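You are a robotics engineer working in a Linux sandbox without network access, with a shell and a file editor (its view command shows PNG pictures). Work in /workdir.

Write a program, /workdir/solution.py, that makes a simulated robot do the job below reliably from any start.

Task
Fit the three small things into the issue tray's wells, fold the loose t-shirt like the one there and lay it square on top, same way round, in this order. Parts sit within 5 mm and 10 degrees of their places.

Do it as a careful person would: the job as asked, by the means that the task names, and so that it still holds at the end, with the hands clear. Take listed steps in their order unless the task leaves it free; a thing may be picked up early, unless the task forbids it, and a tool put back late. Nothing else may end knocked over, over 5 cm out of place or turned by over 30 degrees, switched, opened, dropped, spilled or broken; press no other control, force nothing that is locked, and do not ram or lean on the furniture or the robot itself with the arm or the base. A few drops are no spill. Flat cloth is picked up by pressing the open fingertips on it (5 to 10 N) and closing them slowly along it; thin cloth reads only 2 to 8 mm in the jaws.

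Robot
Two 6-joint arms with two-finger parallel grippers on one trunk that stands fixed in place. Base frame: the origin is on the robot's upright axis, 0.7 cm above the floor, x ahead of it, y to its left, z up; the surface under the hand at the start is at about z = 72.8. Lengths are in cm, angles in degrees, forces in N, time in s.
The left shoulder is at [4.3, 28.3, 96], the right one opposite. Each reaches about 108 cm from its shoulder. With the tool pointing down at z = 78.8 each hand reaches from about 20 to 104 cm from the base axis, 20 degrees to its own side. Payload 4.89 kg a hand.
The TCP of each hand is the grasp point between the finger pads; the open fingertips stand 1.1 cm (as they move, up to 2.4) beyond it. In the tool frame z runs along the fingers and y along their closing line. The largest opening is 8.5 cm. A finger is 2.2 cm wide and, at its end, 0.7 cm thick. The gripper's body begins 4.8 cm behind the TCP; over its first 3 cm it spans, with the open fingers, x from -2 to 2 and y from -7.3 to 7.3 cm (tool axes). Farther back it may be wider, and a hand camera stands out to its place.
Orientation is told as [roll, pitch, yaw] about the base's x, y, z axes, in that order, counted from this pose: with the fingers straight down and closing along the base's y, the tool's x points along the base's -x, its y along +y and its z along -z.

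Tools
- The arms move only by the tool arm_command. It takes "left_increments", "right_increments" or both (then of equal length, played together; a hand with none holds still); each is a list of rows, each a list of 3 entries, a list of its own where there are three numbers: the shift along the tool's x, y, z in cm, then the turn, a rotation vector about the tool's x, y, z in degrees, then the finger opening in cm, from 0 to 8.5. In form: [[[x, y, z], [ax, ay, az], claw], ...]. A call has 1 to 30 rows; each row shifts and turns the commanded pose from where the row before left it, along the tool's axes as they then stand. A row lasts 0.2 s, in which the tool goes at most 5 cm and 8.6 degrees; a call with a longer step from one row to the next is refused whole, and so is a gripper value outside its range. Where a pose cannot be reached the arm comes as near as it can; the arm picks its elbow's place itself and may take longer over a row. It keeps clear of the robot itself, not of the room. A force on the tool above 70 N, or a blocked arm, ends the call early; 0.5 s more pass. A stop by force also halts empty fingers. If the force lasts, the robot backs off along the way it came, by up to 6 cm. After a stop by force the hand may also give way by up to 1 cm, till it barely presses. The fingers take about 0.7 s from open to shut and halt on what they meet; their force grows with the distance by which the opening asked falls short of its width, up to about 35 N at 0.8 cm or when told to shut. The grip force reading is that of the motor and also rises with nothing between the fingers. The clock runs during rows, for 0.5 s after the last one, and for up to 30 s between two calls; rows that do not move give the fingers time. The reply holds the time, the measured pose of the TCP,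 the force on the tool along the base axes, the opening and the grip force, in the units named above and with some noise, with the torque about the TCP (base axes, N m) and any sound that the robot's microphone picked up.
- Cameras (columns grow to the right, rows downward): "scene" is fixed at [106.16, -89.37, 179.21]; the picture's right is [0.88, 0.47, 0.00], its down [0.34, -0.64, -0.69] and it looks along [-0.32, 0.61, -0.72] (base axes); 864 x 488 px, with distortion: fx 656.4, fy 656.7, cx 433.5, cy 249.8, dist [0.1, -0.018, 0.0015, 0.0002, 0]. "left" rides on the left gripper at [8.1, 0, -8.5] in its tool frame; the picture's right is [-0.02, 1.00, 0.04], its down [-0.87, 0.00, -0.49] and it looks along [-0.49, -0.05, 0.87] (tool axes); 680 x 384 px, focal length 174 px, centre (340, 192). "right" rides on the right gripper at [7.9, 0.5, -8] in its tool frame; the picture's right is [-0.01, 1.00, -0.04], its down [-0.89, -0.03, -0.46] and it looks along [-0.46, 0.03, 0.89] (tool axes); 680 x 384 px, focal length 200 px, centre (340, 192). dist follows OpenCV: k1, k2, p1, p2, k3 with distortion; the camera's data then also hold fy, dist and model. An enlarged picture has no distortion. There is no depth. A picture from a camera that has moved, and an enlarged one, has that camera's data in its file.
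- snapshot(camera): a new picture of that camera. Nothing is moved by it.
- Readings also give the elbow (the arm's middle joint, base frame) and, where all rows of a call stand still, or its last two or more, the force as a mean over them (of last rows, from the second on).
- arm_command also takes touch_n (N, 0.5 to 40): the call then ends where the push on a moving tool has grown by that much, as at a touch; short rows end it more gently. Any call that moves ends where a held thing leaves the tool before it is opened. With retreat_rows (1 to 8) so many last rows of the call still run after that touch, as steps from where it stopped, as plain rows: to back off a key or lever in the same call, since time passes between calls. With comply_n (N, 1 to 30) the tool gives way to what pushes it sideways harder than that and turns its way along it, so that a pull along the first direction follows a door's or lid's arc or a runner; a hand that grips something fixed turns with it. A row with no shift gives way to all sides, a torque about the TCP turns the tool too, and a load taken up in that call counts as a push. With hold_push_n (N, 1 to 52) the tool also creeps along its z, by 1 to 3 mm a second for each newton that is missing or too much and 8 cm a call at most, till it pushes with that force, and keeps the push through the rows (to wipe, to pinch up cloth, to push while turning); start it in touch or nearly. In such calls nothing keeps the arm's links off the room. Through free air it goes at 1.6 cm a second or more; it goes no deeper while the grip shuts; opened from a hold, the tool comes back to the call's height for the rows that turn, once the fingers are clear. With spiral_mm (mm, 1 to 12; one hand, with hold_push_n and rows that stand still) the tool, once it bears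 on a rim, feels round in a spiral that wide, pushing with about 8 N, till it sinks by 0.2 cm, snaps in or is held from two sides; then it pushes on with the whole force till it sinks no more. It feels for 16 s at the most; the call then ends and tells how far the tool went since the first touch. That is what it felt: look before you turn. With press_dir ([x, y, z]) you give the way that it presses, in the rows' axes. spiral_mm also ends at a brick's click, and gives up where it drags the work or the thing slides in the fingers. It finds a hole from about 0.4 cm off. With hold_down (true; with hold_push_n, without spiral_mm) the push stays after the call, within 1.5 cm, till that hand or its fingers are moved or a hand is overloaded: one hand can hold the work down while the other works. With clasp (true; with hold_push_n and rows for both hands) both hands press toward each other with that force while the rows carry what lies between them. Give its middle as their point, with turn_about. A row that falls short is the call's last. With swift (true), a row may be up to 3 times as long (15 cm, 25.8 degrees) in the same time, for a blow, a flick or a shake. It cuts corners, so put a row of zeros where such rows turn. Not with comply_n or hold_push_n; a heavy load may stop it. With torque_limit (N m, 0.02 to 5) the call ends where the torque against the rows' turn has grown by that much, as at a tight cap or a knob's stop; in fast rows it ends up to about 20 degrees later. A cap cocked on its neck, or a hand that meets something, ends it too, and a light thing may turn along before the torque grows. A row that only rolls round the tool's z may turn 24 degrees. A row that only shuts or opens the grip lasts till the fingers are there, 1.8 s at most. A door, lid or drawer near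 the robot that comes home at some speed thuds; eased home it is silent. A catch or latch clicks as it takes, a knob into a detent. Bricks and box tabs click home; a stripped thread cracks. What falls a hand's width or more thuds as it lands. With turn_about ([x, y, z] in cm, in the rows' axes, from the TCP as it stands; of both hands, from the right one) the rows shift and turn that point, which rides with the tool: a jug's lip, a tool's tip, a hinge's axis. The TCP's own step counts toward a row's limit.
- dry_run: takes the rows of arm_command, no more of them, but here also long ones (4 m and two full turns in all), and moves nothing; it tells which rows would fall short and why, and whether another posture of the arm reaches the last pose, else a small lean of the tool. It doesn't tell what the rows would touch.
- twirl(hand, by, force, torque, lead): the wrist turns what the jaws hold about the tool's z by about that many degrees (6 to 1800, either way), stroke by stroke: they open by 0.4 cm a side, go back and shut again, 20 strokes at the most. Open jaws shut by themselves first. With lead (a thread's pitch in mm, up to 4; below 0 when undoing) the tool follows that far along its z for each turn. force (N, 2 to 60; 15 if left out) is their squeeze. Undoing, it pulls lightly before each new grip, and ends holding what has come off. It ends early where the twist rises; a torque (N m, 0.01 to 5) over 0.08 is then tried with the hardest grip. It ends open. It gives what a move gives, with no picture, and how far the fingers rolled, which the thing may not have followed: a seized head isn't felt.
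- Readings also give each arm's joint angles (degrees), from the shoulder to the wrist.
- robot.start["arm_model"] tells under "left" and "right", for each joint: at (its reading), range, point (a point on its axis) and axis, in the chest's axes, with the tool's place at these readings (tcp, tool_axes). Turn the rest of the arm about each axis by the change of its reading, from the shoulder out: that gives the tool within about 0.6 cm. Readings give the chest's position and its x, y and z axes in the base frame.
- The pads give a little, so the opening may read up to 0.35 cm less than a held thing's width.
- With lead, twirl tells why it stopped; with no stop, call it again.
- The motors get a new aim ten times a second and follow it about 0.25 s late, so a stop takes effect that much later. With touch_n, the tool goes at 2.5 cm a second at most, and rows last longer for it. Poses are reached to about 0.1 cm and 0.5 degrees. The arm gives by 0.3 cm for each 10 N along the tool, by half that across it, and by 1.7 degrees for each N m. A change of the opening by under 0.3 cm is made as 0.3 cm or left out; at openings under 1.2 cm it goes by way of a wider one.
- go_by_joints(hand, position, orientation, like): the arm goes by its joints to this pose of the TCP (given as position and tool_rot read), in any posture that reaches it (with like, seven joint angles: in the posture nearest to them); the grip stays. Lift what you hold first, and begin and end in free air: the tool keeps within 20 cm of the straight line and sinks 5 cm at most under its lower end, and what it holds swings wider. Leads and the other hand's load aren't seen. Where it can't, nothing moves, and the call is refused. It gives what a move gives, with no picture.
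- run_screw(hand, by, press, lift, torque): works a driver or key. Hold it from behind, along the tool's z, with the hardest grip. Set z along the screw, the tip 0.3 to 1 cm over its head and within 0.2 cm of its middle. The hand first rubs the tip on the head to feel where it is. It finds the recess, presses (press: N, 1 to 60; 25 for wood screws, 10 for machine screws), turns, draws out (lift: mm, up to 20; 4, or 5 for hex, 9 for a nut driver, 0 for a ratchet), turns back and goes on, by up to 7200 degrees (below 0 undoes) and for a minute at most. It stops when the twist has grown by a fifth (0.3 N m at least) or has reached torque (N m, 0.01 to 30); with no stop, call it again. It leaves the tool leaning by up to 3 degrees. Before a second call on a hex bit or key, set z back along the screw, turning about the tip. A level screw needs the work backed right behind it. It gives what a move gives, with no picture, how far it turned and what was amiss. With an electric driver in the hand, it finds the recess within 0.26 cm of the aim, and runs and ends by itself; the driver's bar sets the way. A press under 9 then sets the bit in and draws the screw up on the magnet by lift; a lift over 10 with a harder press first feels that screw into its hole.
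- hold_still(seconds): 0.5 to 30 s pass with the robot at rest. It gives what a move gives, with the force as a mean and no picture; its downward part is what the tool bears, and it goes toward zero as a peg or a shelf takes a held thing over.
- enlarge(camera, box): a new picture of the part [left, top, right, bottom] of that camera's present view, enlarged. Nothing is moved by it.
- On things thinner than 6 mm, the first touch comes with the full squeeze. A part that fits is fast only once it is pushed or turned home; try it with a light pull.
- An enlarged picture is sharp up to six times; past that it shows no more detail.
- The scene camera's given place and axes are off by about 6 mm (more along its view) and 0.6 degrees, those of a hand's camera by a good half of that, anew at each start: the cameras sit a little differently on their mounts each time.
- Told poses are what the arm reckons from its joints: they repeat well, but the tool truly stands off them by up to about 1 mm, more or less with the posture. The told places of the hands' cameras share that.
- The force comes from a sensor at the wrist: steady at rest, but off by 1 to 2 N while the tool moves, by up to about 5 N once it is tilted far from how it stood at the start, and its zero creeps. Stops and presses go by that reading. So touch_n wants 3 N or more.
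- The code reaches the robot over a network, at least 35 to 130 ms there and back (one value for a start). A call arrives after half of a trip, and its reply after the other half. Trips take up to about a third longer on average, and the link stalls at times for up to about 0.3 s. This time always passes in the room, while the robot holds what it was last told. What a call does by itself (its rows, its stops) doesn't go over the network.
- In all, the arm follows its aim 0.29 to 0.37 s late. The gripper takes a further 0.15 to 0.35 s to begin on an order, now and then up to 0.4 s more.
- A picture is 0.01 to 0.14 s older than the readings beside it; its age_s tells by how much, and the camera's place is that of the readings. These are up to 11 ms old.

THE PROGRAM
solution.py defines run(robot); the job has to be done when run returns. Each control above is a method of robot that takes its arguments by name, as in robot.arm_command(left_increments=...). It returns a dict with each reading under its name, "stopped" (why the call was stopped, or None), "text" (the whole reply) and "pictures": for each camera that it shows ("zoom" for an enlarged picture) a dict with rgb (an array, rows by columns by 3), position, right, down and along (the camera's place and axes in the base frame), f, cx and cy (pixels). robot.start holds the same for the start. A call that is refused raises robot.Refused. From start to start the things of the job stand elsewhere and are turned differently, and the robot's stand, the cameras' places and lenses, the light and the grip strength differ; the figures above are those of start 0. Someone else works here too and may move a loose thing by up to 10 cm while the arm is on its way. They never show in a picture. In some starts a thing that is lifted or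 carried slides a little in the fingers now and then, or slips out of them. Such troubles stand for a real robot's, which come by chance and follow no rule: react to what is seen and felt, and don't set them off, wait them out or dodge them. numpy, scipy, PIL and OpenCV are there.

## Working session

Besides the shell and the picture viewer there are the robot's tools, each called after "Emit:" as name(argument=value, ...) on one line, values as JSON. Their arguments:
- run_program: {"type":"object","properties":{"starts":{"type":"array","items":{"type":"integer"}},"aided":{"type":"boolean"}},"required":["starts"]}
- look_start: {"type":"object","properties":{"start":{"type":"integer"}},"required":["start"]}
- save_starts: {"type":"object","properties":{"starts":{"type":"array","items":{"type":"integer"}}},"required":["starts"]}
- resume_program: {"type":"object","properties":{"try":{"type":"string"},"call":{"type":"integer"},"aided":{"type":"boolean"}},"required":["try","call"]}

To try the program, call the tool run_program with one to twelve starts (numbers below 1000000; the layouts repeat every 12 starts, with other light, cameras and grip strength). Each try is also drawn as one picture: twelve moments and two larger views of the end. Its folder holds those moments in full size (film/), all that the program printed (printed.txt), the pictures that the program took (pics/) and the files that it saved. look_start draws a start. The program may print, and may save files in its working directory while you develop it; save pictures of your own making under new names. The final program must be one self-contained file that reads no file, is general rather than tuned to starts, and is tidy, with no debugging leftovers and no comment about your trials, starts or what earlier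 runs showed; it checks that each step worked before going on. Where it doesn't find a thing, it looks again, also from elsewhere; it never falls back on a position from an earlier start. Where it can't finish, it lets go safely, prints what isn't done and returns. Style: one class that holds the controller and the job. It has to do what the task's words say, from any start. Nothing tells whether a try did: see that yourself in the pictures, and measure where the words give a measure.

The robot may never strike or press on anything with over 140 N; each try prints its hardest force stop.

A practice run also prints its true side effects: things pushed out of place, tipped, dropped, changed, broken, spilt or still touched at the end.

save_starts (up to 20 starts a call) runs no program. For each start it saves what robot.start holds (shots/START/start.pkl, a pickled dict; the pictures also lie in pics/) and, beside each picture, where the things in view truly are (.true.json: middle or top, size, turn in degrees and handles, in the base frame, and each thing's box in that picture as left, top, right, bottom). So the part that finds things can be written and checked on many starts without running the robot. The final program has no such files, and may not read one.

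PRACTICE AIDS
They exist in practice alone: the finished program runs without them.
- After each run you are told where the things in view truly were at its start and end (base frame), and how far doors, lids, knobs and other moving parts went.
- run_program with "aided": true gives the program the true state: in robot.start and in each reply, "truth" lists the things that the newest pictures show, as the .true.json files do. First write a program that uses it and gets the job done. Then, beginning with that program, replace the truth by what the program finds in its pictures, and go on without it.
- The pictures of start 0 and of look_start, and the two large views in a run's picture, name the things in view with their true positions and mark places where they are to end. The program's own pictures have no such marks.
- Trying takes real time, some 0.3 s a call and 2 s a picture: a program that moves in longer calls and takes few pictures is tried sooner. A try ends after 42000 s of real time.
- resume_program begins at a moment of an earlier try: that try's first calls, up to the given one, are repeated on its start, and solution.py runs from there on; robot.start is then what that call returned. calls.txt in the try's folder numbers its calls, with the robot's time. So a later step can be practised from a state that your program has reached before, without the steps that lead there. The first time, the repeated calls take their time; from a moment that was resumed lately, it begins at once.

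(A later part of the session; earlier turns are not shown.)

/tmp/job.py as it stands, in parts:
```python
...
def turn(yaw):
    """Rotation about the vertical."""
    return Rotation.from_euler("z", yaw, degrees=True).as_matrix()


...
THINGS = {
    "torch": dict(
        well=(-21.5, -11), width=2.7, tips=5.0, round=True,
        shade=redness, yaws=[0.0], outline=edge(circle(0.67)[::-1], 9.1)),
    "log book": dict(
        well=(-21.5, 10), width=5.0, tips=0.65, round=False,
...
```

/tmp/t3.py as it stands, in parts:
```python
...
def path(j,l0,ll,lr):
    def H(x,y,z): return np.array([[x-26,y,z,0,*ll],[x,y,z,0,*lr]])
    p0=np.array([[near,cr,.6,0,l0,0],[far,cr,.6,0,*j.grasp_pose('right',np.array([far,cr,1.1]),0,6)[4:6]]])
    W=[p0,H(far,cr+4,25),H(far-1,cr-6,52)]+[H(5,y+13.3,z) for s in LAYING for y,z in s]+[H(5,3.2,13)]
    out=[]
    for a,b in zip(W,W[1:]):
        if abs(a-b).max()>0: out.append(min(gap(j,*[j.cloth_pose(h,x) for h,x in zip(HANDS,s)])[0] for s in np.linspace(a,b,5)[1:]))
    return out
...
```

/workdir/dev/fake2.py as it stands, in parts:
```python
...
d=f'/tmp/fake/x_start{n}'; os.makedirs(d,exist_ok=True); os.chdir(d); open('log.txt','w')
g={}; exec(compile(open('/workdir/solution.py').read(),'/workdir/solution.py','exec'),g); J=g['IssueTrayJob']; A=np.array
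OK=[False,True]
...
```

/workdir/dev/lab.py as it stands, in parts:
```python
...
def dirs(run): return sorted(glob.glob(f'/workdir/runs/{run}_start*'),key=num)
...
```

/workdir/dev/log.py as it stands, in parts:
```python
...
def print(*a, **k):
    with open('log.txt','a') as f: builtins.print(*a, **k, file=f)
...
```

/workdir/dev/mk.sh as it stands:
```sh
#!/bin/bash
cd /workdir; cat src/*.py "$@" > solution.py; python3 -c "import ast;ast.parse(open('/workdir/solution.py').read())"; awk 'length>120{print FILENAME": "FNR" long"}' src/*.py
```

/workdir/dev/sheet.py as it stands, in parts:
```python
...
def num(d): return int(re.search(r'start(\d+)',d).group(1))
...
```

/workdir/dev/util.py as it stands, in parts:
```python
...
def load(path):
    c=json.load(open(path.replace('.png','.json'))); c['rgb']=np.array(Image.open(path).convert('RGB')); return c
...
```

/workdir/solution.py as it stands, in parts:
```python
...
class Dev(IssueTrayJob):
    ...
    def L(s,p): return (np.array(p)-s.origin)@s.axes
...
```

View /workdir/pics/o.png

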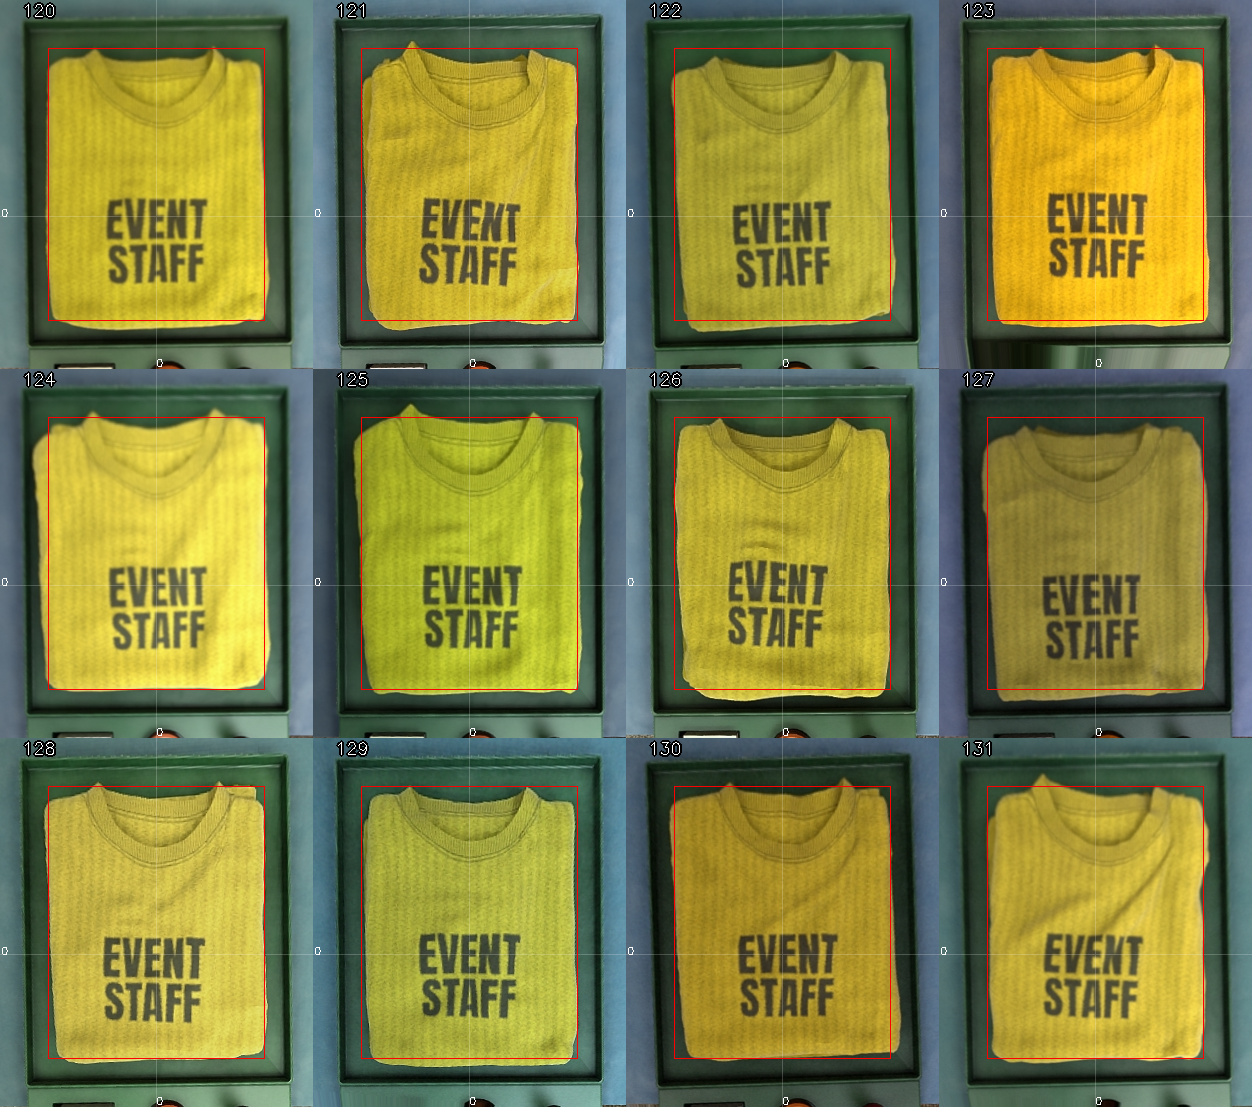

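```bash
cd /workdir; cat dev/sm.py; python3 dev/sm.py 030; cat src/a_vision.py; cat dev/sheet.py dev/z.py
```

```text
import sys,re,glob
for d in sorted(glob.glob(f'/workdir/runs/{sys.argv[1]}_start*'),key=lambda d:int(d.split('start')[-1])):
    out=[]
    for l in open(d+'/log.txt'):
        w='/'.join(h+x for h,x in re.findall(r'\| ([lr]) [^|]*? w([0-9.]+)',l))
        if re.search(r'pinch(>rub)? n=(8|10)',l): out.append('P:'+w)
        elif 'carry>' in l and l[0]=='#':
            if not out or out[-1].split(':')[-1]!=w: out.append('c:'+w)
        elif l.startswith('FIND_DOUB'): v=re.findall(r'-?\d+\.?\d*',l.split('tray')[0].replace('float64','')); out.append('D(%s)'%','.join(str(round(float(v[i]),1)) for i in(0,1,4))+('' if 'True' in l else 'BAD'))
        elif l.startswith(('Stopped','CRASH')): out.append(l.strip()[:60])
        elif l.startswith('LIES'): out.append(l.split()[1]+' top'+l.split("'top':")[1][:5])
        if 'STOP' in l and 'lower' not in l: out.append('STOP')
    print(d.split('start')[-1],*out)
120 P:l0.68/r0.36 P:l0.44 c:l0.4/r0.36 D(6.4,61.7,-28.4) P:l0.76/r0.64 c:l0.68/r0.6 c:l0.64/r0.6 True top 5.7,
121 P:l0.35/r0.4 c:l0.32/r0.4 D(5.4,61.8,-28.6) P:l0.72/r0.8 c:l0.67/r0.72 c:l0.64/r0.72 True top 6.7,
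122 P:l0.52/r0.4 P:l0.28 c:l0.24/r0.36 D(6.2,61.9,-28.0) P:l0.76/r0.72 c:l0.68/r0.68 True top 5.5,
123 P:l0.25/r0.4 D(6.2,62.3,-28.8) P:l0.72/r0.65 c:l0.68/r0.65 True top 5.5,
124 STOP STOP P:l0.2/r0.36 D(6.0,61.7,-28.6) P:l0.76/r0.76 c:l0.72/r0.72 c:l0.68/r0.72 True top 6.1,
125 P:l0.27/r0.35 D(6.1,61.7,-28.8) P:l0.7/r0.74 c:l0.66/r0.7 True top 5.5,
126 P:l0.32/r0.4 c:l0.27/r0.4 D(6.3,62.1,-28.8) P:l0.76/r0.63 c:l0.67/r0.61 True top 6.2,
127 P:l0.32/r0.29 c:l0.29/r0.24 D(6.3,61.8,-27.6) P:l0.79/r0.72 c:l0.72/r0.68 c:l0.68/r0.68 True top 7.0,
128 STOP P:l0.27/r0.27 D(5.9,61.8,-27.4) P:l0.85/r0.75 c:l0.75/r0.75 c:l0.71/r0.75 True top 5.7,
129 P:l0.29/r0.31 D(6.4,62.1,-28.8) P:l0.72/r0.65 c:l0.67/r0.65 c:l0.67/r0.6 c:l0.65/r0.6 True top 5.5,
130 STOP P:l0.19/r0.32 c:l0.19/r0.29 D(5.9,61.7,-27.8) P:l0.7/r0.7 c:l0.67/r0.67 True top 5.6,
131 P:l0.35/r0.35 c:l0.33/r0.35 D(6.0,62.3,-28.4) P:l0.68/r1.0 c:l0.65/r0.93 c:l0.6/r0.93 c:l0.65/r0.93 True top 7.3,
def on_level(picture, pixels, height):
    """The points at this height that pixels show."""
    rays = np.c_[(pixels - picture["centre"]) / picture["f"], np.ones(len(pixels))] @ picture["axes"].T
    return picture["place"] + rays * ((height - picture["place"][2]) / rays[:, 2])[:, None]


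def sample(picture, image, points):
    """Values of an image, which belongs to the picture, at a grid of points."""
    pixels = project(picture, points).astype(np.float32)
    return cv2.remap(image, pixels[..., 0], pixels[..., 1], cv2.INTER_LINEAR, borderMode=cv2.BORDER_REPLICATE)


def level_grid(middle, half_size, step):
    x, y = (np.arange(-round(half / step), round(half / step) + 1) * step for half in half_size)
    return np.stack(np.meshgrid(x, y, [0.0], indexing="ij"), -1)[:, :, 0] + middle


def placed(points, place):
    """Points of a thing that stands at place = (x, y, z, yaw)."""
    return np.asarray(points, float) @ turn(place[3]).T + place[:3]


def settled(place):
    """A measured place, put down on the table if it is that near to it."""
    return place * (1, 1, place[2] > 0.35, 1)


def edge(corners, height=0.0, step=0.5):
    """An outline: points along a run of corners, each with the normal to its left."""
    runs = []
    for start, end in zip(np.array(corners[:-1], float), np.array(corners[1:], float)):
        length = np.linalg.norm(end - start)
        count = max(1, round(length / step))
        along = (end - start) / length
        runs += [[*(start + along * length * (k + 0.5) / count), height, -along[1], along[0], 0] for k in range(count)]
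    return np.array(runs)


def circle(radius, x=0.0, y=0.0):
    angles = np.linspace(0, 2 * np.pi, 37)
    return np.c_[x + radius * np.cos(angles), y + radius * np.sin(angles)]


def rectangle(length, width, x=0.0, y=0.0):
    return np.array([[1, -1], [1, 1], [-1, 1], [-1, -1], [1, -1]]) * [length / 2, width / 2] + [x, y]


def match_outline(picture, image, outline, middle, search, yaws, step):
    """Place (x, y, z, yaw) where the image rises best along an outline's normals, and a score up to 1."""
    shapes = [outline.reshape(-1, 2, 3) @ turn(yaw).T for yaw in yaws]
    half = np.ceil(np.abs(np.vstack(shapes)[:, 0, :2]).max(0) / step).astype(int)
    grid = level_grid(middle + UP * outline[0, 2], half * step + search, step)
    level = cv2.GaussianBlur(sample(picture, image, grid), (0, 0), 1.2)
    slope = np.dstack(np.gradient(level))
    slope /= np.linalg.norm(slope, axis=2, keepdims=True) + 0.02
    best = (-1.0, None)
    for yaw, shape in zip(yaws, shapes):
        stencil = np.zeros((*(2 * half + 1), 2), np.float32)
        np.add.at(stencil, tuple((np.round(shape[:, 0, :2] / step).astype(int) + half).T), shape[:, 1, :2])
        scores = cv2.matchTemplate(slope, stencil, cv2.TM_CCORR) / len(outline)
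        if scores.max() > best[0]:
            spot = grid[tuple(np.unravel_index(scores.argmax(), scores.shape) + half)]
            best = (scores.max(), np.r_[spot[:2], middle[2], yaw])
    return best[::-1]


def edge_pixels(picture, image, outline, place, span):
    """For each point of a placed outline, the pixel near it where the image rises most."""
    points, normals = placed(outline[:, :3], place), outline[:, 3:] @ turn(place[3]).T
    offsets = np.linspace(-span, span, 41)
    profiles = sample(picture, image, points[:, None] + offsets[:, None] * normals[:, None])
    rise = ndimage.gaussian_filter1d(profiles, 2.5, axis=1, order=1)
    return project(picture, points + offsets[rise.argmax(1), None] * normals)


def edge_misses(picture, pixels, outline, place):
    points, normals = placed(outline[:, :3], place), outline[:, 3:] @ turn(place[3]).T
    return ((on_level(picture, pixels, points[:, 2]) - points) * normals).sum(1)


def colours(picture):
    return cv2.split(cv2.GaussianBlur(picture["rgb"].astype(np.float32), (0, 0), 0.8))


def paleness(picture):
    _, green, blue = colours(picture)
    return (green + blue) / 120


def greenness(picture):
    red, green, blue = np.log(np.add(colours(picture), 20))
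    return 0.65 * (2 * green - red - blue)


def yellowness(picture):
    red, green, blue = colours(picture)
    return (np.minimum(red, green) - blue) / (red + green + blue + 30)


def orangeness(picture):
    red, green, _ = colours(picture)
    return np.maximum(red - 1.25 * green, 0) / 100


def redness(picture):
    red, green, _ = colours(picture)
    return np.maximum(red - 1.7 * green, 0) / 100


def whiteness(picture):
    return np.log(np.min(colours(picture), axis=0) + 100)


import sys,glob,re
sys.path.insert(0,'/workdir/dev')
from util import *
from base import unit,UP
def frame(n):
    T=truth(n%12); t=T['issue tray']; oc=np.array(T['yellow t-shirt']['own_corners']); h=oc[0]-oc[1]; psi=np.degrees(np.arctan2(h[1],h[0]))-90
    return np.array([*t['centre'][:2],t['foot_top_z'][0]]),psi
def num(d): return int(re.search(r'start(\d+)',d).group(1))
def top(cam,n,u0=-35,u1=20,v0=5,v1=105,s=5,z=0.5):
    o,psi=frame(n); us=u1-(np.arange(int((u1-u0)*s))+.5)/s; vs=v1-(np.arange(int((v1-v0)*s))+.5)/s
    U,V=np.meshgrid(us,vs,indexing='ij'); P=o+U[...,None]*unit(psi)+V[...,None]*unit(psi+90)+z*UP
    uv=project(cam,P).astype(np.float32)-.5; im=cv2.remap(cam['rgb'],uv[...,0],uv[...,1],cv2.INTER_CUBIC); g=im.copy()
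    for u in range(-100,100,10): cv2.line(g,(0,int((u1-u)*s)),(9999,int((u1-u)*s)),(255,255,255))
    for v in range(-100,200,10): cv2.line(g,(int((v1-v)*s),0),(int((v1-v)*s),9999),(255,255,255))
    im=cv2.addWeighted(im,.8,g,.2,0)
    for u in range(-100,100,10): cv2.putText(im,str(u),(1,int((u1-u)*s)),0,.33,(255,255,255))
    for v in range(-100,200,10): cv2.putText(im,str(v),(int((v1-v)*s),im.shape[0]-3),0,.33,(255,255,255))
    return im
def tile(ims,cols,names=None,out='/workdir/pics/o.png'):
    h=max(i.shape[0] for i in ims); w=max(i.shape[1] for i in ims); rows=-(-len(ims)//cols); W=np.zeros((h*rows,w*cols,3),np.uint8)
    for k,i in enumerate(ims):
        i=np.ascontiguousarray(i)
        if i.ndim==2: i=np.dstack([i]*3)
        if names: cv2.putText(i,str(names[k]),(22,16),0,.55,(0,0,0),3); cv2.putText(i,str(names[k]),(22,16),0,.55,(255,255,255),1)
        W[k//cols*h:k//cols*h+i.shape[0],k%cols*w:k%cols*w+i.shape[1]]=i
    save(out,W)
if __name__=='__main__':
    m=sys.argv[1]
    if m=='seq':   # seq RUN kind from to
        fs=sorted(glob.glob(f'/workdir/runs/{sys.argv[2]}/pics/*_{sys.argv[3]}.png'))[int(sys.argv[4]):int(sys.argv[5])]
        tile([cv2.resize(load(f)['rgb'],(480,271),interpolation=cv2.INTER_AREA) for f in fs],3,[f.split('/')[-1] for f in fs])
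    if m=='top':   # top RUNNO index [u0 u1 v0 v1 s z cols]
        ims=[];nm=[]; a=[float(x) for x in sys.argv[4:]]
        for d in sorted(glob.glob(f'/workdir/runs/{sys.argv[2]}_start*'),key=num):
            fs=sorted(glob.glob(d+'/pics/*_zoom.png'))
            for i in map(int,sys.argv[3].split(',')):
                if -len(fs)<=i<len(fs): ims.append(top(load(fs[i]),num(d),*a[:6])); nm.append(num(d))
        tile(ims,int(a[6]) if len(a)>6 else 3,nm)
import sys; sys.path.insert(0,'/workdir/dev')
from lab import *
# z.py RUN starts idxs width cols kind
run=sys.argv[1]; ns=list(map(int,sys.argv[2].split(','))); idx=list(map(int,sys.argv[3].split(','))); w=int(sys.argv[4]); kind=sys.argv[6] if len(sys.argv)>6 else 'zoom'
ims=[];nm=[]
for n in ns:
    fs=sorted(glob.glob(f'/workdir/runs/{run}_start{n}/pics/*_{kind}.png'))
    for i in idx:
        ims.append(fit(np.array(Image.open(fs[i]).convert('RGB')),w,w)); nm.append(f'{n}:{i}')
tile(ims,int(sys.argv[5]),nm)
```

View /workdir/runs/030_start131/film.png

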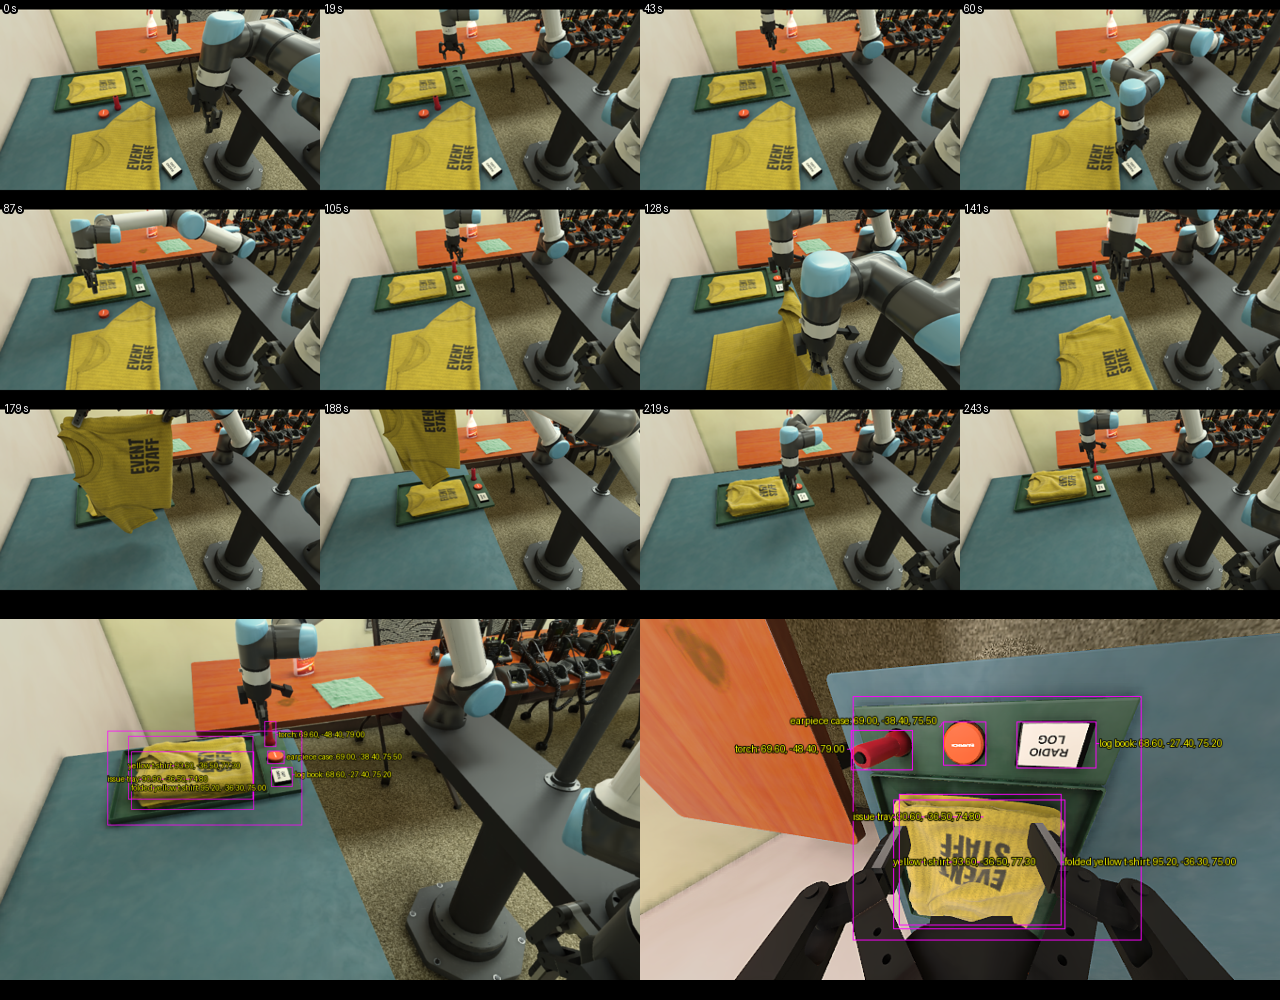

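```bash
cd /workdir; ls runs/030_start131 | grep -v look; ls runs/030_start131/film; grep "INSPECT" runs/030_start1{24,26,28}/log.txt | cut -c1-200 | awk -F: '{a[$1]=a[$1]"\n"$0} END{for(k in a){n=split(a[k],L,"\n"); for(i=n-2;i<=n;i++)print L[i]}}'; for n in 124 126 128; do grep FIND_TRAY runs/030_start$n/log.txt | tail -3 | cut -c1-200; done
python3 - <<'E'
import sys; sys.path.insert(0,'/workdir/dev')
from lab import *
for d in dirs('030'):
    p=pickle.load(open(sorted(glob.glob(d+'/look*.pkl'))[-1],'rb')); T=p['truth']; t=T['issue tray']; o=[]
    for k,v in THINGS.items():
        q=(np.r_[T[k]['centre'][:2],0]-np.r_[t['centre'][:2],0])@turn(t['yaw']+90)
        o.append(f"{k[:5]} {(q[:2]-v['well']).round(2)} z{T[k]['foot_top_z'][0]-t['foot_top_z'][0]:.1f} yaw{T[k]['yaw']-t['yaw']:.0f} tilt{T[k]['tilt']}")
    print(num(d),*o,sep=' | ')
E
```

```text
calls.txt
film
film.png
log.txt
pics
printed.txt
solution.py
00_0s.png
01_19s.png
02_43s.png
03_60s.png
04_87s.png
05_105s.png
06_128s.png
07_141s.png
08_179s.png
09_188s.png
10_219s.png
11_243s.png
runs/030_start128/log.txt:INSPECT torch  [-21.51 -10.9    0.41 -12.65] true [-21.44 -10.89   0.58 -77.28   0.  ]
runs/030_start128/log.txt:INSPECT log book  [-21.67   9.83   0.72 -89.95] true [-21.56   9.74   0.58 -90.28   0.  ]
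runs/030_start128/log.txt:INSPECT earpiece case  [-21.5   -1.13   0.65 -90.52] true [-21.47  -1.23   0.58 -90.28   0.  ]
runs/030_start126/log.txt:INSPECT torch  [-21.84 -10.71   0.58  -0.07] true [-21.88 -10.78   0.53 -75.44   0.  ]
runs/030_start126/log.txt:INSPECT log book  [-21.81  10.35   0.5  -90.9 ] true [-21.78  10.27   0.53 -90.44   0.  ]
runs/030_start126/log.txt:INSPECT earpiece case  [-21.8   -0.66   0.51 -87.95] true [-21.8   -0.76   0.53 -88.44   0.  ]
runs/030_start124/log.txt:INSPECT torch  [-21.4  -10.68   0.78  -0.04] true [ -21.19  -10.72    0.71 -105.1     0.  ]
runs/030_start124/log.txt:INSPECT log book  [-21.78  10.12   0.67 -90.04] true [-21.68  10.08   0.71 -89.1    0.  ]
runs/030_start124/log.txt:INSPECT earpiece case  [-21.4   -0.68   0.71 -89.03] true [-21.32  -0.72   0.71 -89.1    0.  ]
FIND_TRAY None tray [-11.08  13.47  -0.     0.39] true [-11.19  13.53   0.11 -89.1    0.  ]
FIND_TRAY None tray [-0.24  0.33 -0.   -0.58] true [ -0.25   0.38   0.11 -90.1    0.  ]
FIND_TRAY None tray [ 0.15  0.34 -0.    0.07] true [  0.05   0.39   0.11 -89.1    0.  ]
FIND_TRAY None tray [-10.82  13.22  -0.     0.82] true [-11.05  13.24  -0.07 -89.44   0.  ]
FIND_TRAY None tray [-0.04 -0.02 -0.   -0.4 ] true [ -0.31   0.08  -0.07 -90.44   0.  ]
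FIND_TRAY None tray [ 0.06 -0.18 -0.   -0.02] true [  0.14  -0.09  -0.02 -90.28   0.  ]
FIND_TRAY None tray [-11.04  13.53  -0.     0.58] true [-10.91  13.41  -0.02 -89.28   0.  ]
FIND_TRAY None tray [-0.04 -0.04 -0.   -0.13] true [  0.05  -0.2   -0.02 -90.28   0.  ]
120 | torch [ 0.05 -0.2 ] z0.6 yaw-13 tilt0 | log b [-0.05 -0.1 ] z0.6 yaw0 tilt0 | earpi [ 0.   -0.15] z0.6 yaw1 tilt0
121 | torch [0.07 0.15] z0.6 yaw-14 tilt0 | log b [0.13 0.16] z0.6 yaw0 tilt0 | earpi [0.02 0.05] z0.6 yaw-2 tilt0
122 | torch [-0.03 -0.1 ] z0.6 yaw5 tilt0 | log b [-0.11 -0.16] z0.6 yaw0 tilt0 | earpi [-0.18 -0.21] z0.6 yaw1 tilt0
123 | torch [-0.09  0.07] z0.6 yaw-12 tilt0 | log b [-0.17  0.21] z0.6 yaw0 tilt0 | earpi [ 0.02 -0.  ] z0.6 yaw-2 tilt0
124 | torch [0.08 0.22] z0.6 yaw-16 tilt0 | log b [-0.08  0.02] z0.6 yaw0 tilt0 | earpi [0.11 0.23] z0.6 yaw0 tilt0
125 | torch [-0.03 -0.1 ] z0.6 yaw-1 tilt0 | log b [-0.01 -0.14] z0.6 yaw-1 tilt0 | earpi [ 0.02 -0.17] z0.6 yaw0 tilt0
126 | torch [ 0.02 -0.03] z0.6 yaw15 tilt0 | log b [-0.05  0.02] z0.6 yaw0 tilt0 | earpi [ 0.02 -0.  ] z0.6 yaw2 tilt0
127 | torch [-0.06  0.06] z0.6 yaw22 tilt0 | log b [-0.06  0.09] z0.6 yaw0 tilt0 | earpi [0.02 0.07] z0.6 yaw3 tilt0
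128 | torch [0.06 0.21] z0.6 yaw13 tilt0 | log b [-0.16 -0.17] z0.6 yaw0 tilt0 | earpi [-0.02 -0.13] z0.6 yaw0 tilt0
129 | torch [-0.29  0.16] z0.6 yaw33 tilt0 | log b [0.14 0.02] z0.6 yaw-1 tilt0 | earpi [-0.13  0.13] z0.6 yaw-3 tilt0
130 | torch [0.14 0.17] z0.6 yaw-19 tilt0 | log b [-0.07  0.29] z0.6 yaw0 tilt0 | earpi [0.01 0.27] z0.6 yaw2 tilt0
131 | torch [ 0.1  -0.16] z0.6 yaw21 tilt0 | log b [-0.17 -0.14] z0.6 yaw0 tilt0 | earpi [-0.15 -0.15] z0.6 yaw2 tilt0
```

```bash
cd /workdir; dev/mk.sh; python3 - <<'E'
import ast,re
s=open('/workdir/solution.py').read(); t=ast.parse(s); L=s.splitlines()
names=[n.name for n in ast.walk(t) if isinstance(n,ast.FunctionDef)]+[x.id for n in t.body if isinstance(n,ast.Assign) for x in ast.walk(n.targets[0]) if isinstance(x,ast.Name)]
print('unused',[n for n in set(names) if len(re.findall(r'\b'+n+r'\b',s))<2])
for n in t.body:
    if isinstance(n,(ast.FunctionDef,ast.ClassDef)):
        if not(L[n.lineno-2]==L[n.lineno-3]=='' and L[n.lineno-4]): print('before',n.name)
        if n.end_lineno<len(L) and not(L[n.end_lineno]==L[n.end_lineno+1]==''): print('after',n.name)
for i,l in enumerate(L):
    if '# -----' in l: print(i+1,repr(L[i-2][:30]),repr(L[i-1]),l[-25:])
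    if l!=l.rstrip(): print('trail',i)
print(len(L), re.findall(r'open\(|pickle|truth|import \w+',s))
E
python3 -m pyflakes solution.py 2>&1 | head; python3 -m pycodestyle --max-line-length=120 solution.py 2>&1 | head; grep -n "#" solution.py | grep -v -- "-----"; python3 dev/fake2.py 3
```

```text
unused ['__init__']
241 '                           axe' '' -------------------- arms
366 '            self.go({"left": p' '' - the right hand's camera
427 '        return np.r_[place + r' '' ---------------- the tray
506 '                aim = aim + 0.' '' -------- the small things
640 '                return True' '        return False' ------------- the t-shirt
835 '        return self.lies_neatl' '' ----------------- the job
872 ['import cv2', 'import numpy', 'import ndimage', 'import least_squares', 'import Rotation']
python3.13: No module named pyflakes
python3.13: No module named pycodestyle
21:CLEAR_SIGHT = np.array([-0.19, 0.0, 0.98])  # middle of the view past the fingers, in tool axes
174:# The tray, about its middle.
179:TRAY_LAG = np.array([0.43, 0.03, 0.0, 0.65])  # by how much it stays behind the hand on the way back
188:# The small things: the place of the well, the width gripped, the fingertips' height over the
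189:# foot, and what shows from above.
211:# The loose shirt: its shoulders and sleeves about the point between the collar's tips, and
212:# its hem about the hem's middle.
218:# The fingertips' (near y, far y, z) over the pile: bring the hanging shirt, lay its free side, lay the front
219:# over that. The near hand sweeps level as the stiff fold touches down, so that its end trails and does not dig in.
223:# For so many sheets: the push that gathers them, and the least and the most that the jaws read on them.
670:            self.rub(hands, openings, (0.25, 0.5, 0.75, 1), 4.0)  # spreads the ridge flat again
794:        for slack in (9, 0):  # shakes out a sleeve that is caught between the halves
Not done: the torch is not in its well; the log book is not in its well; the earpiece case is not in its well; the t-shirt is not folded neatly onto the pile; the tray is not back in its place
3 t 543.2
(7.1, 'w3', 'cam', [-23.0, 44.0, 55.0])
```

```bash
cd /workdir; echo >> src/d_small.py; dev/mk.sh; sed -n 636,644p solution.py; md5sum solution.py; grep -c "Dev\|pickle" solution.py
```

```text
                    self.find_tray()
            if self.is_seated(thing, place):
                return True
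        return False

    # ------------------------------------------------------------------ the t-shirt

    def rub(self, hands, openings, parts, push):
        """Press the fingertips on the cloth and take them through these parts of their openings."""
e279a7cb2da3f21aa8c3687307dca4ef  solution.py
0
```

Emit:
run_program(starts=[2400,2401,2402,2403,2404,2405,2406,2407,2408,2409,2410,2411])

```text
start 2400: the program ran to its end; ended at 219 s after 128 calls; force stops 0; side effects: none; picture: runs/031_start2400/film.png
truly, at the start (base frame, cm): log book middle [69.2, 30.0, 73.7], turned -82.0 degrees; earpiece case middle [94.9, -23.9, 74.0], turned -130.0 degrees; torch middle [85.1, -25.2, 77.5], turned -109.0 degrees; yellow t-shirt middle [86.3, 11.0, 73.3], its own corners (two of the hem, then the upper outer ends) [[110.0, 36.6, 73.0], [105.1, -12.9, 73.0], [70.3, -24.4, 73.1], [103.9, 39.1, 73.1]], the middle of its top edge [98.7, 1.0, 73.4], 61% lying open; issue tray middle [85.1, -47.3, 73.9], turned -96.0 degrees; folded yellow t-shirt middle [89.7, -47.7, 74.2]
truly, at the end (base frame, cm): log book middle [64.6, -35.2, 74.3], turned -96.0 degrees; earpiece case middle [63.5, -46.2, 74.6], turned -95.0 degrees; torch middle [62.5, -56.1, 78.1], turned -112.0 degrees; yellow t-shirt middle [79.6, 20.2, 74.2], its own corners (two of the hem, then the upper outer ends) [[113.3, 35.8, 73.0], [101.5, -11.7, 73.0], [77.8, 4.3, 75.5], [73.6, 33.1, 73.9]], the middle of its top edge [76.0, 28.2, 76.0], 58% lying open; issue tray middle [85.1, -47.3, 73.9], turned -96.0 degrees; folded yellow t-shirt middle [89.7, -47.7, 74.2]
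Stopped: an arm did not get to its place (stopped in row 12 (right hand): the held thing left the tool; the commanded pose is now the measured one)
Not done: the t-shirt is not folded neatly onto the pile

start 2401: the program ran to its end; ended at 239 s after 142 calls; force stops 0; side effects: none; picture: runs/031_start2401/film.png
truly, at the start (base frame, cm): log book middle [65.4, 26.2, 75.1], turned -97.0 degrees; earpiece case middle [93.4, -15.5, 75.4], turned -85.0 degrees; torch middle [80.3, -20.1, 78.8], turned -106.0 degrees; yellow t-shirt middle [84.3, 16.3, 74.7], its own corners (two of the hem, then the upper outer ends) [[106.5, 43.3, 74.4], [104.5, -6.4, 74.4], [70.4, -19.9, 74.5], [100.2, 45.5, 74.5]], the middle of its top edge [97.3, 7.1, 74.8], 61% lying open; issue tray middle [86.6, -41.9, 75.3], turned -92.0 degrees
truly, at the end (base frame, cm): log book middle [65.1, -31.0, 75.7], turned -93.0 degrees; earpiece case middle [64.8, -42.0, 76.0], turned -95.0 degrees; torch middle [64.6, -51.9, 79.4], turned -106.0 degrees; yellow t-shirt middle [89.2, -42.2, 77.6], its own corners (two of the hem, then the upper outer ends) [[105.2, -43.4, 76.7], [104.8, -48.8, 76.6], [92.2, -34.8, 77.5], [93.8, -48.2, 76.6]], the middle of its top edge [105.6, -43.0, 77.9], 25% lying open; issue tray middle [86.4, -41.9, 75.3], turned -92.0 degrees; folded yellow t-shirt middle [91.0, -42.1, 75.5]
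The job is done.

start 2402: the program ran to its end; ended at 265 s after 162 calls; force stops 0; side effects: none; picture: runs/031_start2402/film.png
truly, at the start (base frame, cm): log book middle [66.8, 20.0, 74.4], turned -89.0 degrees; earpiece case middle [89.8, -24.7, 74.7], turned -105.0 degrees; torch middle [82.9, -30.4, 78.1], turned -94.0 degrees; yellow t-shirt middle [85.5, 6.5, 73.9], its own corners (two of the hem, then the upper outer ends) [[110.6, 30.8, 73.7], [103.0, -18.4, 73.7], [67.6, -27.9, 73.8], [104.6, 33.6, 73.8]], the middle of its top edge [97.4, -4.2, 74.1], 61% lying open; issue tray middle [81.1, -51.7, 74.6], turned -99.0 degrees; folded yellow t-shirt middle [85.7, -52.3, 74.8]
truly, at the end (base frame, cm): log book middle [61.3, -38.6, 75.0], turned -100.0 degrees; earpiece case middle [59.4, -49.5, 75.3], turned -99.0 degrees; torch middle [57.9, -59.2, 78.7], turned -94.0 degrees; yellow t-shirt middle [83.8, -52.4, 76.9], its own corners (two of the hem, then the upper outer ends) [[97.5, -56.4, 76.0], [99.1, -58.7, 76.0], [88.8, -45.6, 76.8], [87.9, -60.0, 75.8]], the middle of its top edge [100.5, -55.2, 76.0], 26% lying open; issue tray middle [81.0, -51.8, 74.6], turned -99.0 degrees; folded yellow t-shirt middle [85.6, -52.5, 74.8]
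The job is done.

start 2403: the program ran to its end; ended at 278 s after 151 calls; force stops 0; side effects: none; picture: runs/031_start2403/film.png
truly, at the start (base frame, cm): log book middle [70.0, 30.8, 74.4], turned -92.0 degrees; earpiece case middle [93.0, -20.7, 74.7], turned -58.0 degrees; torch middle [85.4, -22.4, 78.1], turned -106.0 degrees; yellow t-shirt middle [86.6, 10.9, 73.9], its own corners (two of the hem, then the upper outer ends) [[109.6, 37.2, 73.7], [106.1, -12.4, 73.7], [71.6, -24.8, 73.8], [103.4, 39.5, 73.8]], the middle of its top edge [99.3, 1.2, 74.1], 61% lying open; cleaning cloth middle [21.0, -90.0, 73.6], its own corners [[33.1, -76.3, 73.6], [8.2, -77.6, 73.6], [9.3, -102.8, 73.6], [34.2, -101.5, 73.6]], 100% lying open
truly, at the end (base frame, cm): log book middle [66.3, -35.8, 75.0], turned -94.0 degrees; earpiece case middle [65.5, -46.8, 75.3], turned -96.0 degrees; torch middle [64.8, -56.9, 78.7], turned -106.0 degrees; yellow t-shirt middle [90.3, -47.2, 77.1], its own corners (two of the hem, then the upper outer ends) [[107.0, -49.0, 76.0], [106.7, -52.5, 76.0], [93.6, -40.4, 77.5], [94.4, -52.6, 75.9]], the middle of its top edge [106.5, -48.0, 77.0], 26% lying open; issue tray middle [87.1, -47.3, 74.6], turned -94.0 degrees; folded yellow t-shirt middle [91.7, -47.6, 74.8]; new speaker middle [80.2, 53.2, 74.1], turned -141.0 degrees
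The job is done.

start 2404: the program ran to its end; ended at 261 s after 151 calls; force stops 0; side effects: none; picture: runs/031_start2404/film.png
truly, at the start (base frame, cm): log book middle [65.4, 29.3, 73.5], turned -78.0 degrees; earpiece case middle [95.2, -19.6, 73.8], turned -79.0 degrees; torch middle [86.1, -20.9, 77.3], turned -125.0 degrees; yellow t-shirt middle [85.5, 14.5, 73.1], its own corners (two of the hem, then the upper outer ends) [[107.2, 41.9, 72.8], [106.1, -7.8, 72.8], [72.2, -21.9, 72.9], [100.9, 43.9, 72.9]], the middle of its top edge [98.6, 5.5, 73.2], 61% lying open; issue tray middle [88.7, -43.6, 73.7], turned -91.0 degrees; folded yellow t-shirt middle [93.3, -43.7, 74.0]
truly, at the end (base frame, cm): log book middle [67.4, -32.9, 74.1], turned -91.0 degrees; earpiece case middle [67.0, -44.0, 74.4], turned -91.0 degrees; torch middle [66.9, -53.9, 77.9], turned -124.0 degrees; yellow t-shirt middle [91.7, -43.8, 76.3], its own corners (two of the hem, then the upper outer ends) [[105.8, -45.6, 75.1], [107.6, -46.9, 75.1], [95.2, -36.7, 76.5], [98.1, -48.8, 75.0]], the middle of its top edge [108.2, -44.3, 75.3], 25% lying open; issue tray middle [88.7, -43.4, 73.7], turned -91.0 degrees; folded yellow t-shirt middle [93.3, -43.5, 74.0]
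The job is done.

start 2405: the program ran to its end; ended at 245 s after 142 calls; force stops 0; side effects: none; picture: runs/031_start2405/film.png
truly, at the start (base frame, cm): log book middle [65.9, 7.2, 74.6], turned -101.0 degrees; earpiece case middle [82.2, -30.7, 74.9], turned -97.0 degrees; torch middle [89.7, -25.3, 78.3], turned -100.0 degrees; yellow t-shirt middle [85.1, 3.6, 74.2], its own corners (two of the hem, then the upper outer ends) [[110.1, 28.0, 73.9], [102.6, -21.2, 73.9], [67.2, -30.8, 74.0], [104.1, 30.8, 74.0]], the middle of its top edge [97.0, -7.1, 74.3], 61% lying open; issue tray middle [80.8, -54.5, 74.8], turned -99.0 degrees
truly, at the end (base frame, cm): log book middle [61.0, -41.3, 75.2], turned -99.0 degrees; earpiece case middle [59.2, -52.2, 75.5], turned -99.0 degrees; torch middle [57.7, -62.0, 78.9], turned -95.0 degrees; yellow t-shirt middle [83.9, -55.5, 77.3], its own corners (two of the hem, then the upper outer ends) [[100.6, -58.4, 76.2], [97.9, -64.4, 76.2], [87.3, -48.3, 77.0], [89.4, -62.0, 76.1]], the middle of its top edge [99.5, -58.0, 77.3], 24% lying open; issue tray middle [80.6, -54.6, 74.8], turned -99.0 degrees; folded yellow t-shirt middle [85.2, -55.3, 75.0]
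The job is done.

start 2406: the program ran to its end; ended at 258 s after 151 calls; force stops 0; side effects: none; picture: runs/031_start2406/film.png
truly, at the start (base frame, cm): log book middle [66.4, 18.5, 73.7], turned -77.0 degrees; earpiece case middle [87.8, -23.5, 74.0], turned -66.0 degrees; torch middle [93.2, -14.6, 77.4], turned -78.0 degrees; yellow t-shirt middle [85.9, 11.2, 73.2], its own corners (two of the hem, then the upper outer ends) [[108.6, 37.7, 72.9], [105.7, -11.9, 72.9], [71.3, -24.8, 73.0], [102.4, 40.0, 73.0]], the middle of its top edge [98.7, 1.6, 73.4], 61% lying open; issue tray middle [87.0, -47.1, 73.9], turned -93.0 degrees; folded yellow t-shirt middle [91.6, -47.4, 74.1]
truly, at the end (base frame, cm): log book middle [66.0, -35.7, 74.3], turned -93.0 degrees; earpiece case middle [65.4, -46.6, 74.6], turned -91.0 degrees; torch middle [65.0, -56.6, 78.0], turned -78.0 degrees; yellow t-shirt middle [90.2, -46.9, 76.2], its own corners (two of the hem, then the upper outer ends) [[105.1, -49.7, 75.2], [106.1, -52.9, 75.2], [93.3, -40.9, 76.0], [96.2, -53.7, 75.2]], the middle of its top edge [107.4, -48.8, 76.3], 27% lying open; issue tray middle [87.1, -46.9, 73.9], turned -93.0 degrees; folded yellow t-shirt middle [91.7, -47.1, 74.1]
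The job is done.

start 2407: the program ran to its end; ended at 301 s after 166 calls; force stops 0; side effects: none; picture: runs/031_start2407/film.png
truly, at the start (base frame, cm): log book middle [69.7, 28.1, 75.2], turned -89.0 degrees; earpiece case middle [92.0, -15.0, 75.5], turned -90.0 degrees; torch middle [85.8, -22.8, 79.0], turned -71.0 degrees; yellow t-shirt middle [85.8, 12.7, 74.8], its own corners (two of the hem, then the upper outer ends) [[108.4, 39.4, 74.5], [105.6, -10.3, 74.5], [71.3, -23.2, 74.6], [102.2, 41.6, 74.6]], the middle of its top edge [98.6, 3.3, 74.9], 61% lying open
truly, at the end (base frame, cm): log book middle [65.9, -34.4, 75.8], turned -93.0 degrees; earpiece case middle [65.3, -45.5, 76.1], turned -91.0 degrees; torch middle [65.0, -55.5, 79.6], turned -70.0 degrees; yellow t-shirt middle [89.9, -45.8, 77.9], its own corners (two of the hem, then the upper outer ends) [[106.5, -44.5, 78.1], [103.4, -50.4, 77.9], [93.0, -39.4, 77.6], [92.9, -52.9, 77.0]], the middle of its top edge [104.4, -47.0, 78.8], 24% lying open; issue tray middle [86.9, -45.6, 75.4], turned -93.0 degrees; folded yellow t-shirt middle [91.6, -45.8, 75.6]
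Not done: the log book is not in its well

start 2408: the program ran to its end; ended at 256 s after 142 calls; force stops 0; side effects: none; picture: runs/031_start2408/film.png
truly, at the start (base frame, cm): log book middle [66.2, 16.4, 74.5], turned -117.0 degrees; earpiece case middle [83.2, -26.8, 74.8], turned -80.0 degrees; torch middle [91.2, -20.8, 78.2], turned -84.0 degrees; yellow t-shirt middle [84.6, 6.1, 74.0], its own corners (two of the hem, then the upper outer ends) [[108.9, 31.3, 73.7], [102.9, -18.1, 73.7], [67.9, -28.8, 73.9], [102.8, 33.9, 73.9]], the middle of its top edge [96.8, -4.1, 74.2], 61% lying open; issue tray middle [82.2, -52.1, 74.7], turned -97.0 degrees; folded yellow t-shirt middle [86.8, -52.6, 74.9]
truly, at the end (base frame, cm): log book middle [62.0, -39.7, 75.1], turned -98.0 degrees; earpiece case middle [60.6, -50.6, 75.4], turned -97.0 degrees; torch middle [59.3, -60.6, 78.8], turned -84.0 degrees; yellow t-shirt middle [84.9, -52.6, 77.2], its own corners (two of the hem, then the upper outer ends) [[99.4, -55.8, 76.1], [99.6, -57.2, 76.0], [89.9, -46.3, 77.8], [90.0, -57.6, 76.3]], the middle of its top edge [101.9, -54.2, 76.4], 26% lying open; issue tray middle [82.2, -52.2, 74.7], turned -97.0 degrees; folded yellow t-shirt middle [86.7, -52.8, 74.9]
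The job is done.

start 2409: the program ran to its end; ended at 292 s after 171 calls; force stops 0; side effects: none; picture: runs/031_start2409/film.png
truly, at the start (base frame, cm): log book middle [69.5, 24.8, 74.1], turned -126.0 degrees; earpiece case middle [94.9, -26.3, 74.4], turned -85.0 degrees; torch middle [85.6, -25.4, 77.8], turned -62.0 degrees; yellow t-shirt middle [87.0, 9.9, 73.6], its own corners (two of the hem, then the upper outer ends) [[111.1, 35.2, 73.3], [105.4, -14.3, 73.3], [70.4, -25.2, 73.4], [105.0, 37.7, 73.4]], the middle of its top edge [99.2, -0.3, 73.8], 61% lying open; issue tray middle [84.8, -48.4, 74.3], turned -97.0 degrees; folded yellow t-shirt middle [89.4, -48.9, 74.5]
truly, at the end (base frame, cm): log book middle [64.7, -35.9, 74.7], turned -97.0 degrees; earpiece case middle [63.2, -46.7, 75.0], turned -97.0 degrees; torch middle [62.0, -56.6, 78.4], turned -63.0 degrees; yellow t-shirt middle [87.2, -49.1, 76.7], its own corners (two of the hem, then the upper outer ends) [[103.1, -50.9, 75.6], [102.1, -51.5, 75.6], [91.8, -42.3, 76.8], [91.7, -53.8, 75.5]], the middle of its top edge [104.2, -51.1, 77.1], 26% lying open; issue tray middle [84.7, -48.3, 74.3], turned -97.0 degrees; folded yellow t-shirt middle [89.4, -48.8, 74.5]
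The job is done.

start 2410: the program ran to its end; ended at 272 s after 143 calls; force stops 0; side effects: none; picture: runs/031_start2410/film.png
truly, at the start (base frame, cm): log book middle [67.1, 31.0, 73.8], turned -67.0 degrees; earpiece case middle [91.8, -23.4, 74.1], turned -97.0 degrees; torch middle [92.1, -15.6, 77.5], turned -111.0 degrees; yellow t-shirt middle [85.5, 12.1, 73.3], its own corners (two of the hem, then the upper outer ends) [[108.2, 38.7, 73.0], [105.2, -11.0, 73.0], [70.8, -23.7, 73.2], [102.0, 40.9, 73.2]], the middle of its top edge [98.3, 2.6, 73.5], 61% lying open; issue tray middle [86.4, -46.1, 74.0], turned -94.0 degrees; folded yellow t-shirt middle [91.0, -46.4, 74.2]
truly, at the end (base frame, cm): log book middle [65.6, -34.9, 74.4], turned -94.0 degrees; earpiece case middle [64.7, -45.7, 74.7], turned -92.0 degrees; torch middle [64.0, -55.7, 78.1], turned -111.0 degrees; yellow t-shirt middle [89.5, -46.2, 76.2], its own corners (two of the hem, then the upper outer ends) [[105.6, -48.0, 75.4], [107.0, -52.8, 75.3], [92.5, -39.8, 76.1], [94.9, -52.6, 75.3]], the middle of its top edge [106.3, -47.8, 76.3], 27% lying open; issue tray middle [86.3, -46.0, 74.0], turned -94.0 degrees; folded yellow t-shirt middle [90.9, -46.3, 74.2]
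The job is done.

start 2411: the program ran to its end; ended at 269 s after 151 calls; force stops 0; side effects: none; picture: runs/031_start2411/film.png
truly, at the start (base frame, cm): log book middle [63.8, 29.1, 74.6], turned -67.0 degrees; earpiece case middle [91.1, -9.7, 74.9], turned -97.0 degrees; torch middle [83.7, -13.4, 78.4], turned -67.0 degrees; yellow t-shirt middle [83.7, 21.4, 74.2], its own corners (two of the hem, then the upper outer ends) [[103.5, 50.1, 73.9], [105.7, 0.4, 73.9], [72.8, -15.9, 74.0], [97.1, 51.7, 74.0]], the middle of its top edge [97.4, 13.2, 74.3], 61% lying open
truly, at the end (base frame, cm): log book middle [68.9, -27.6, 75.2], turned -87.0 degrees; earpiece case middle [69.4, -38.5, 75.5], turned -87.0 degrees; torch middle [69.7, -48.6, 79.0], turned -64.0 degrees; yellow t-shirt middle [93.8, -36.7, 77.3], its own corners (two of the hem, then the upper outer ends) [[109.5, -35.3, 76.2], [108.8, -39.0, 76.2], [96.5, -29.9, 77.6], [99.5, -41.7, 76.3]], the middle of its top edge [109.9, -35.7, 77.3], 25% lying open; issue tray middle [90.8, -36.5, 74.8], turned -87.0 degrees; folded yellow t-shirt middle [95.4, -36.3, 75.0]
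The job is done.
```

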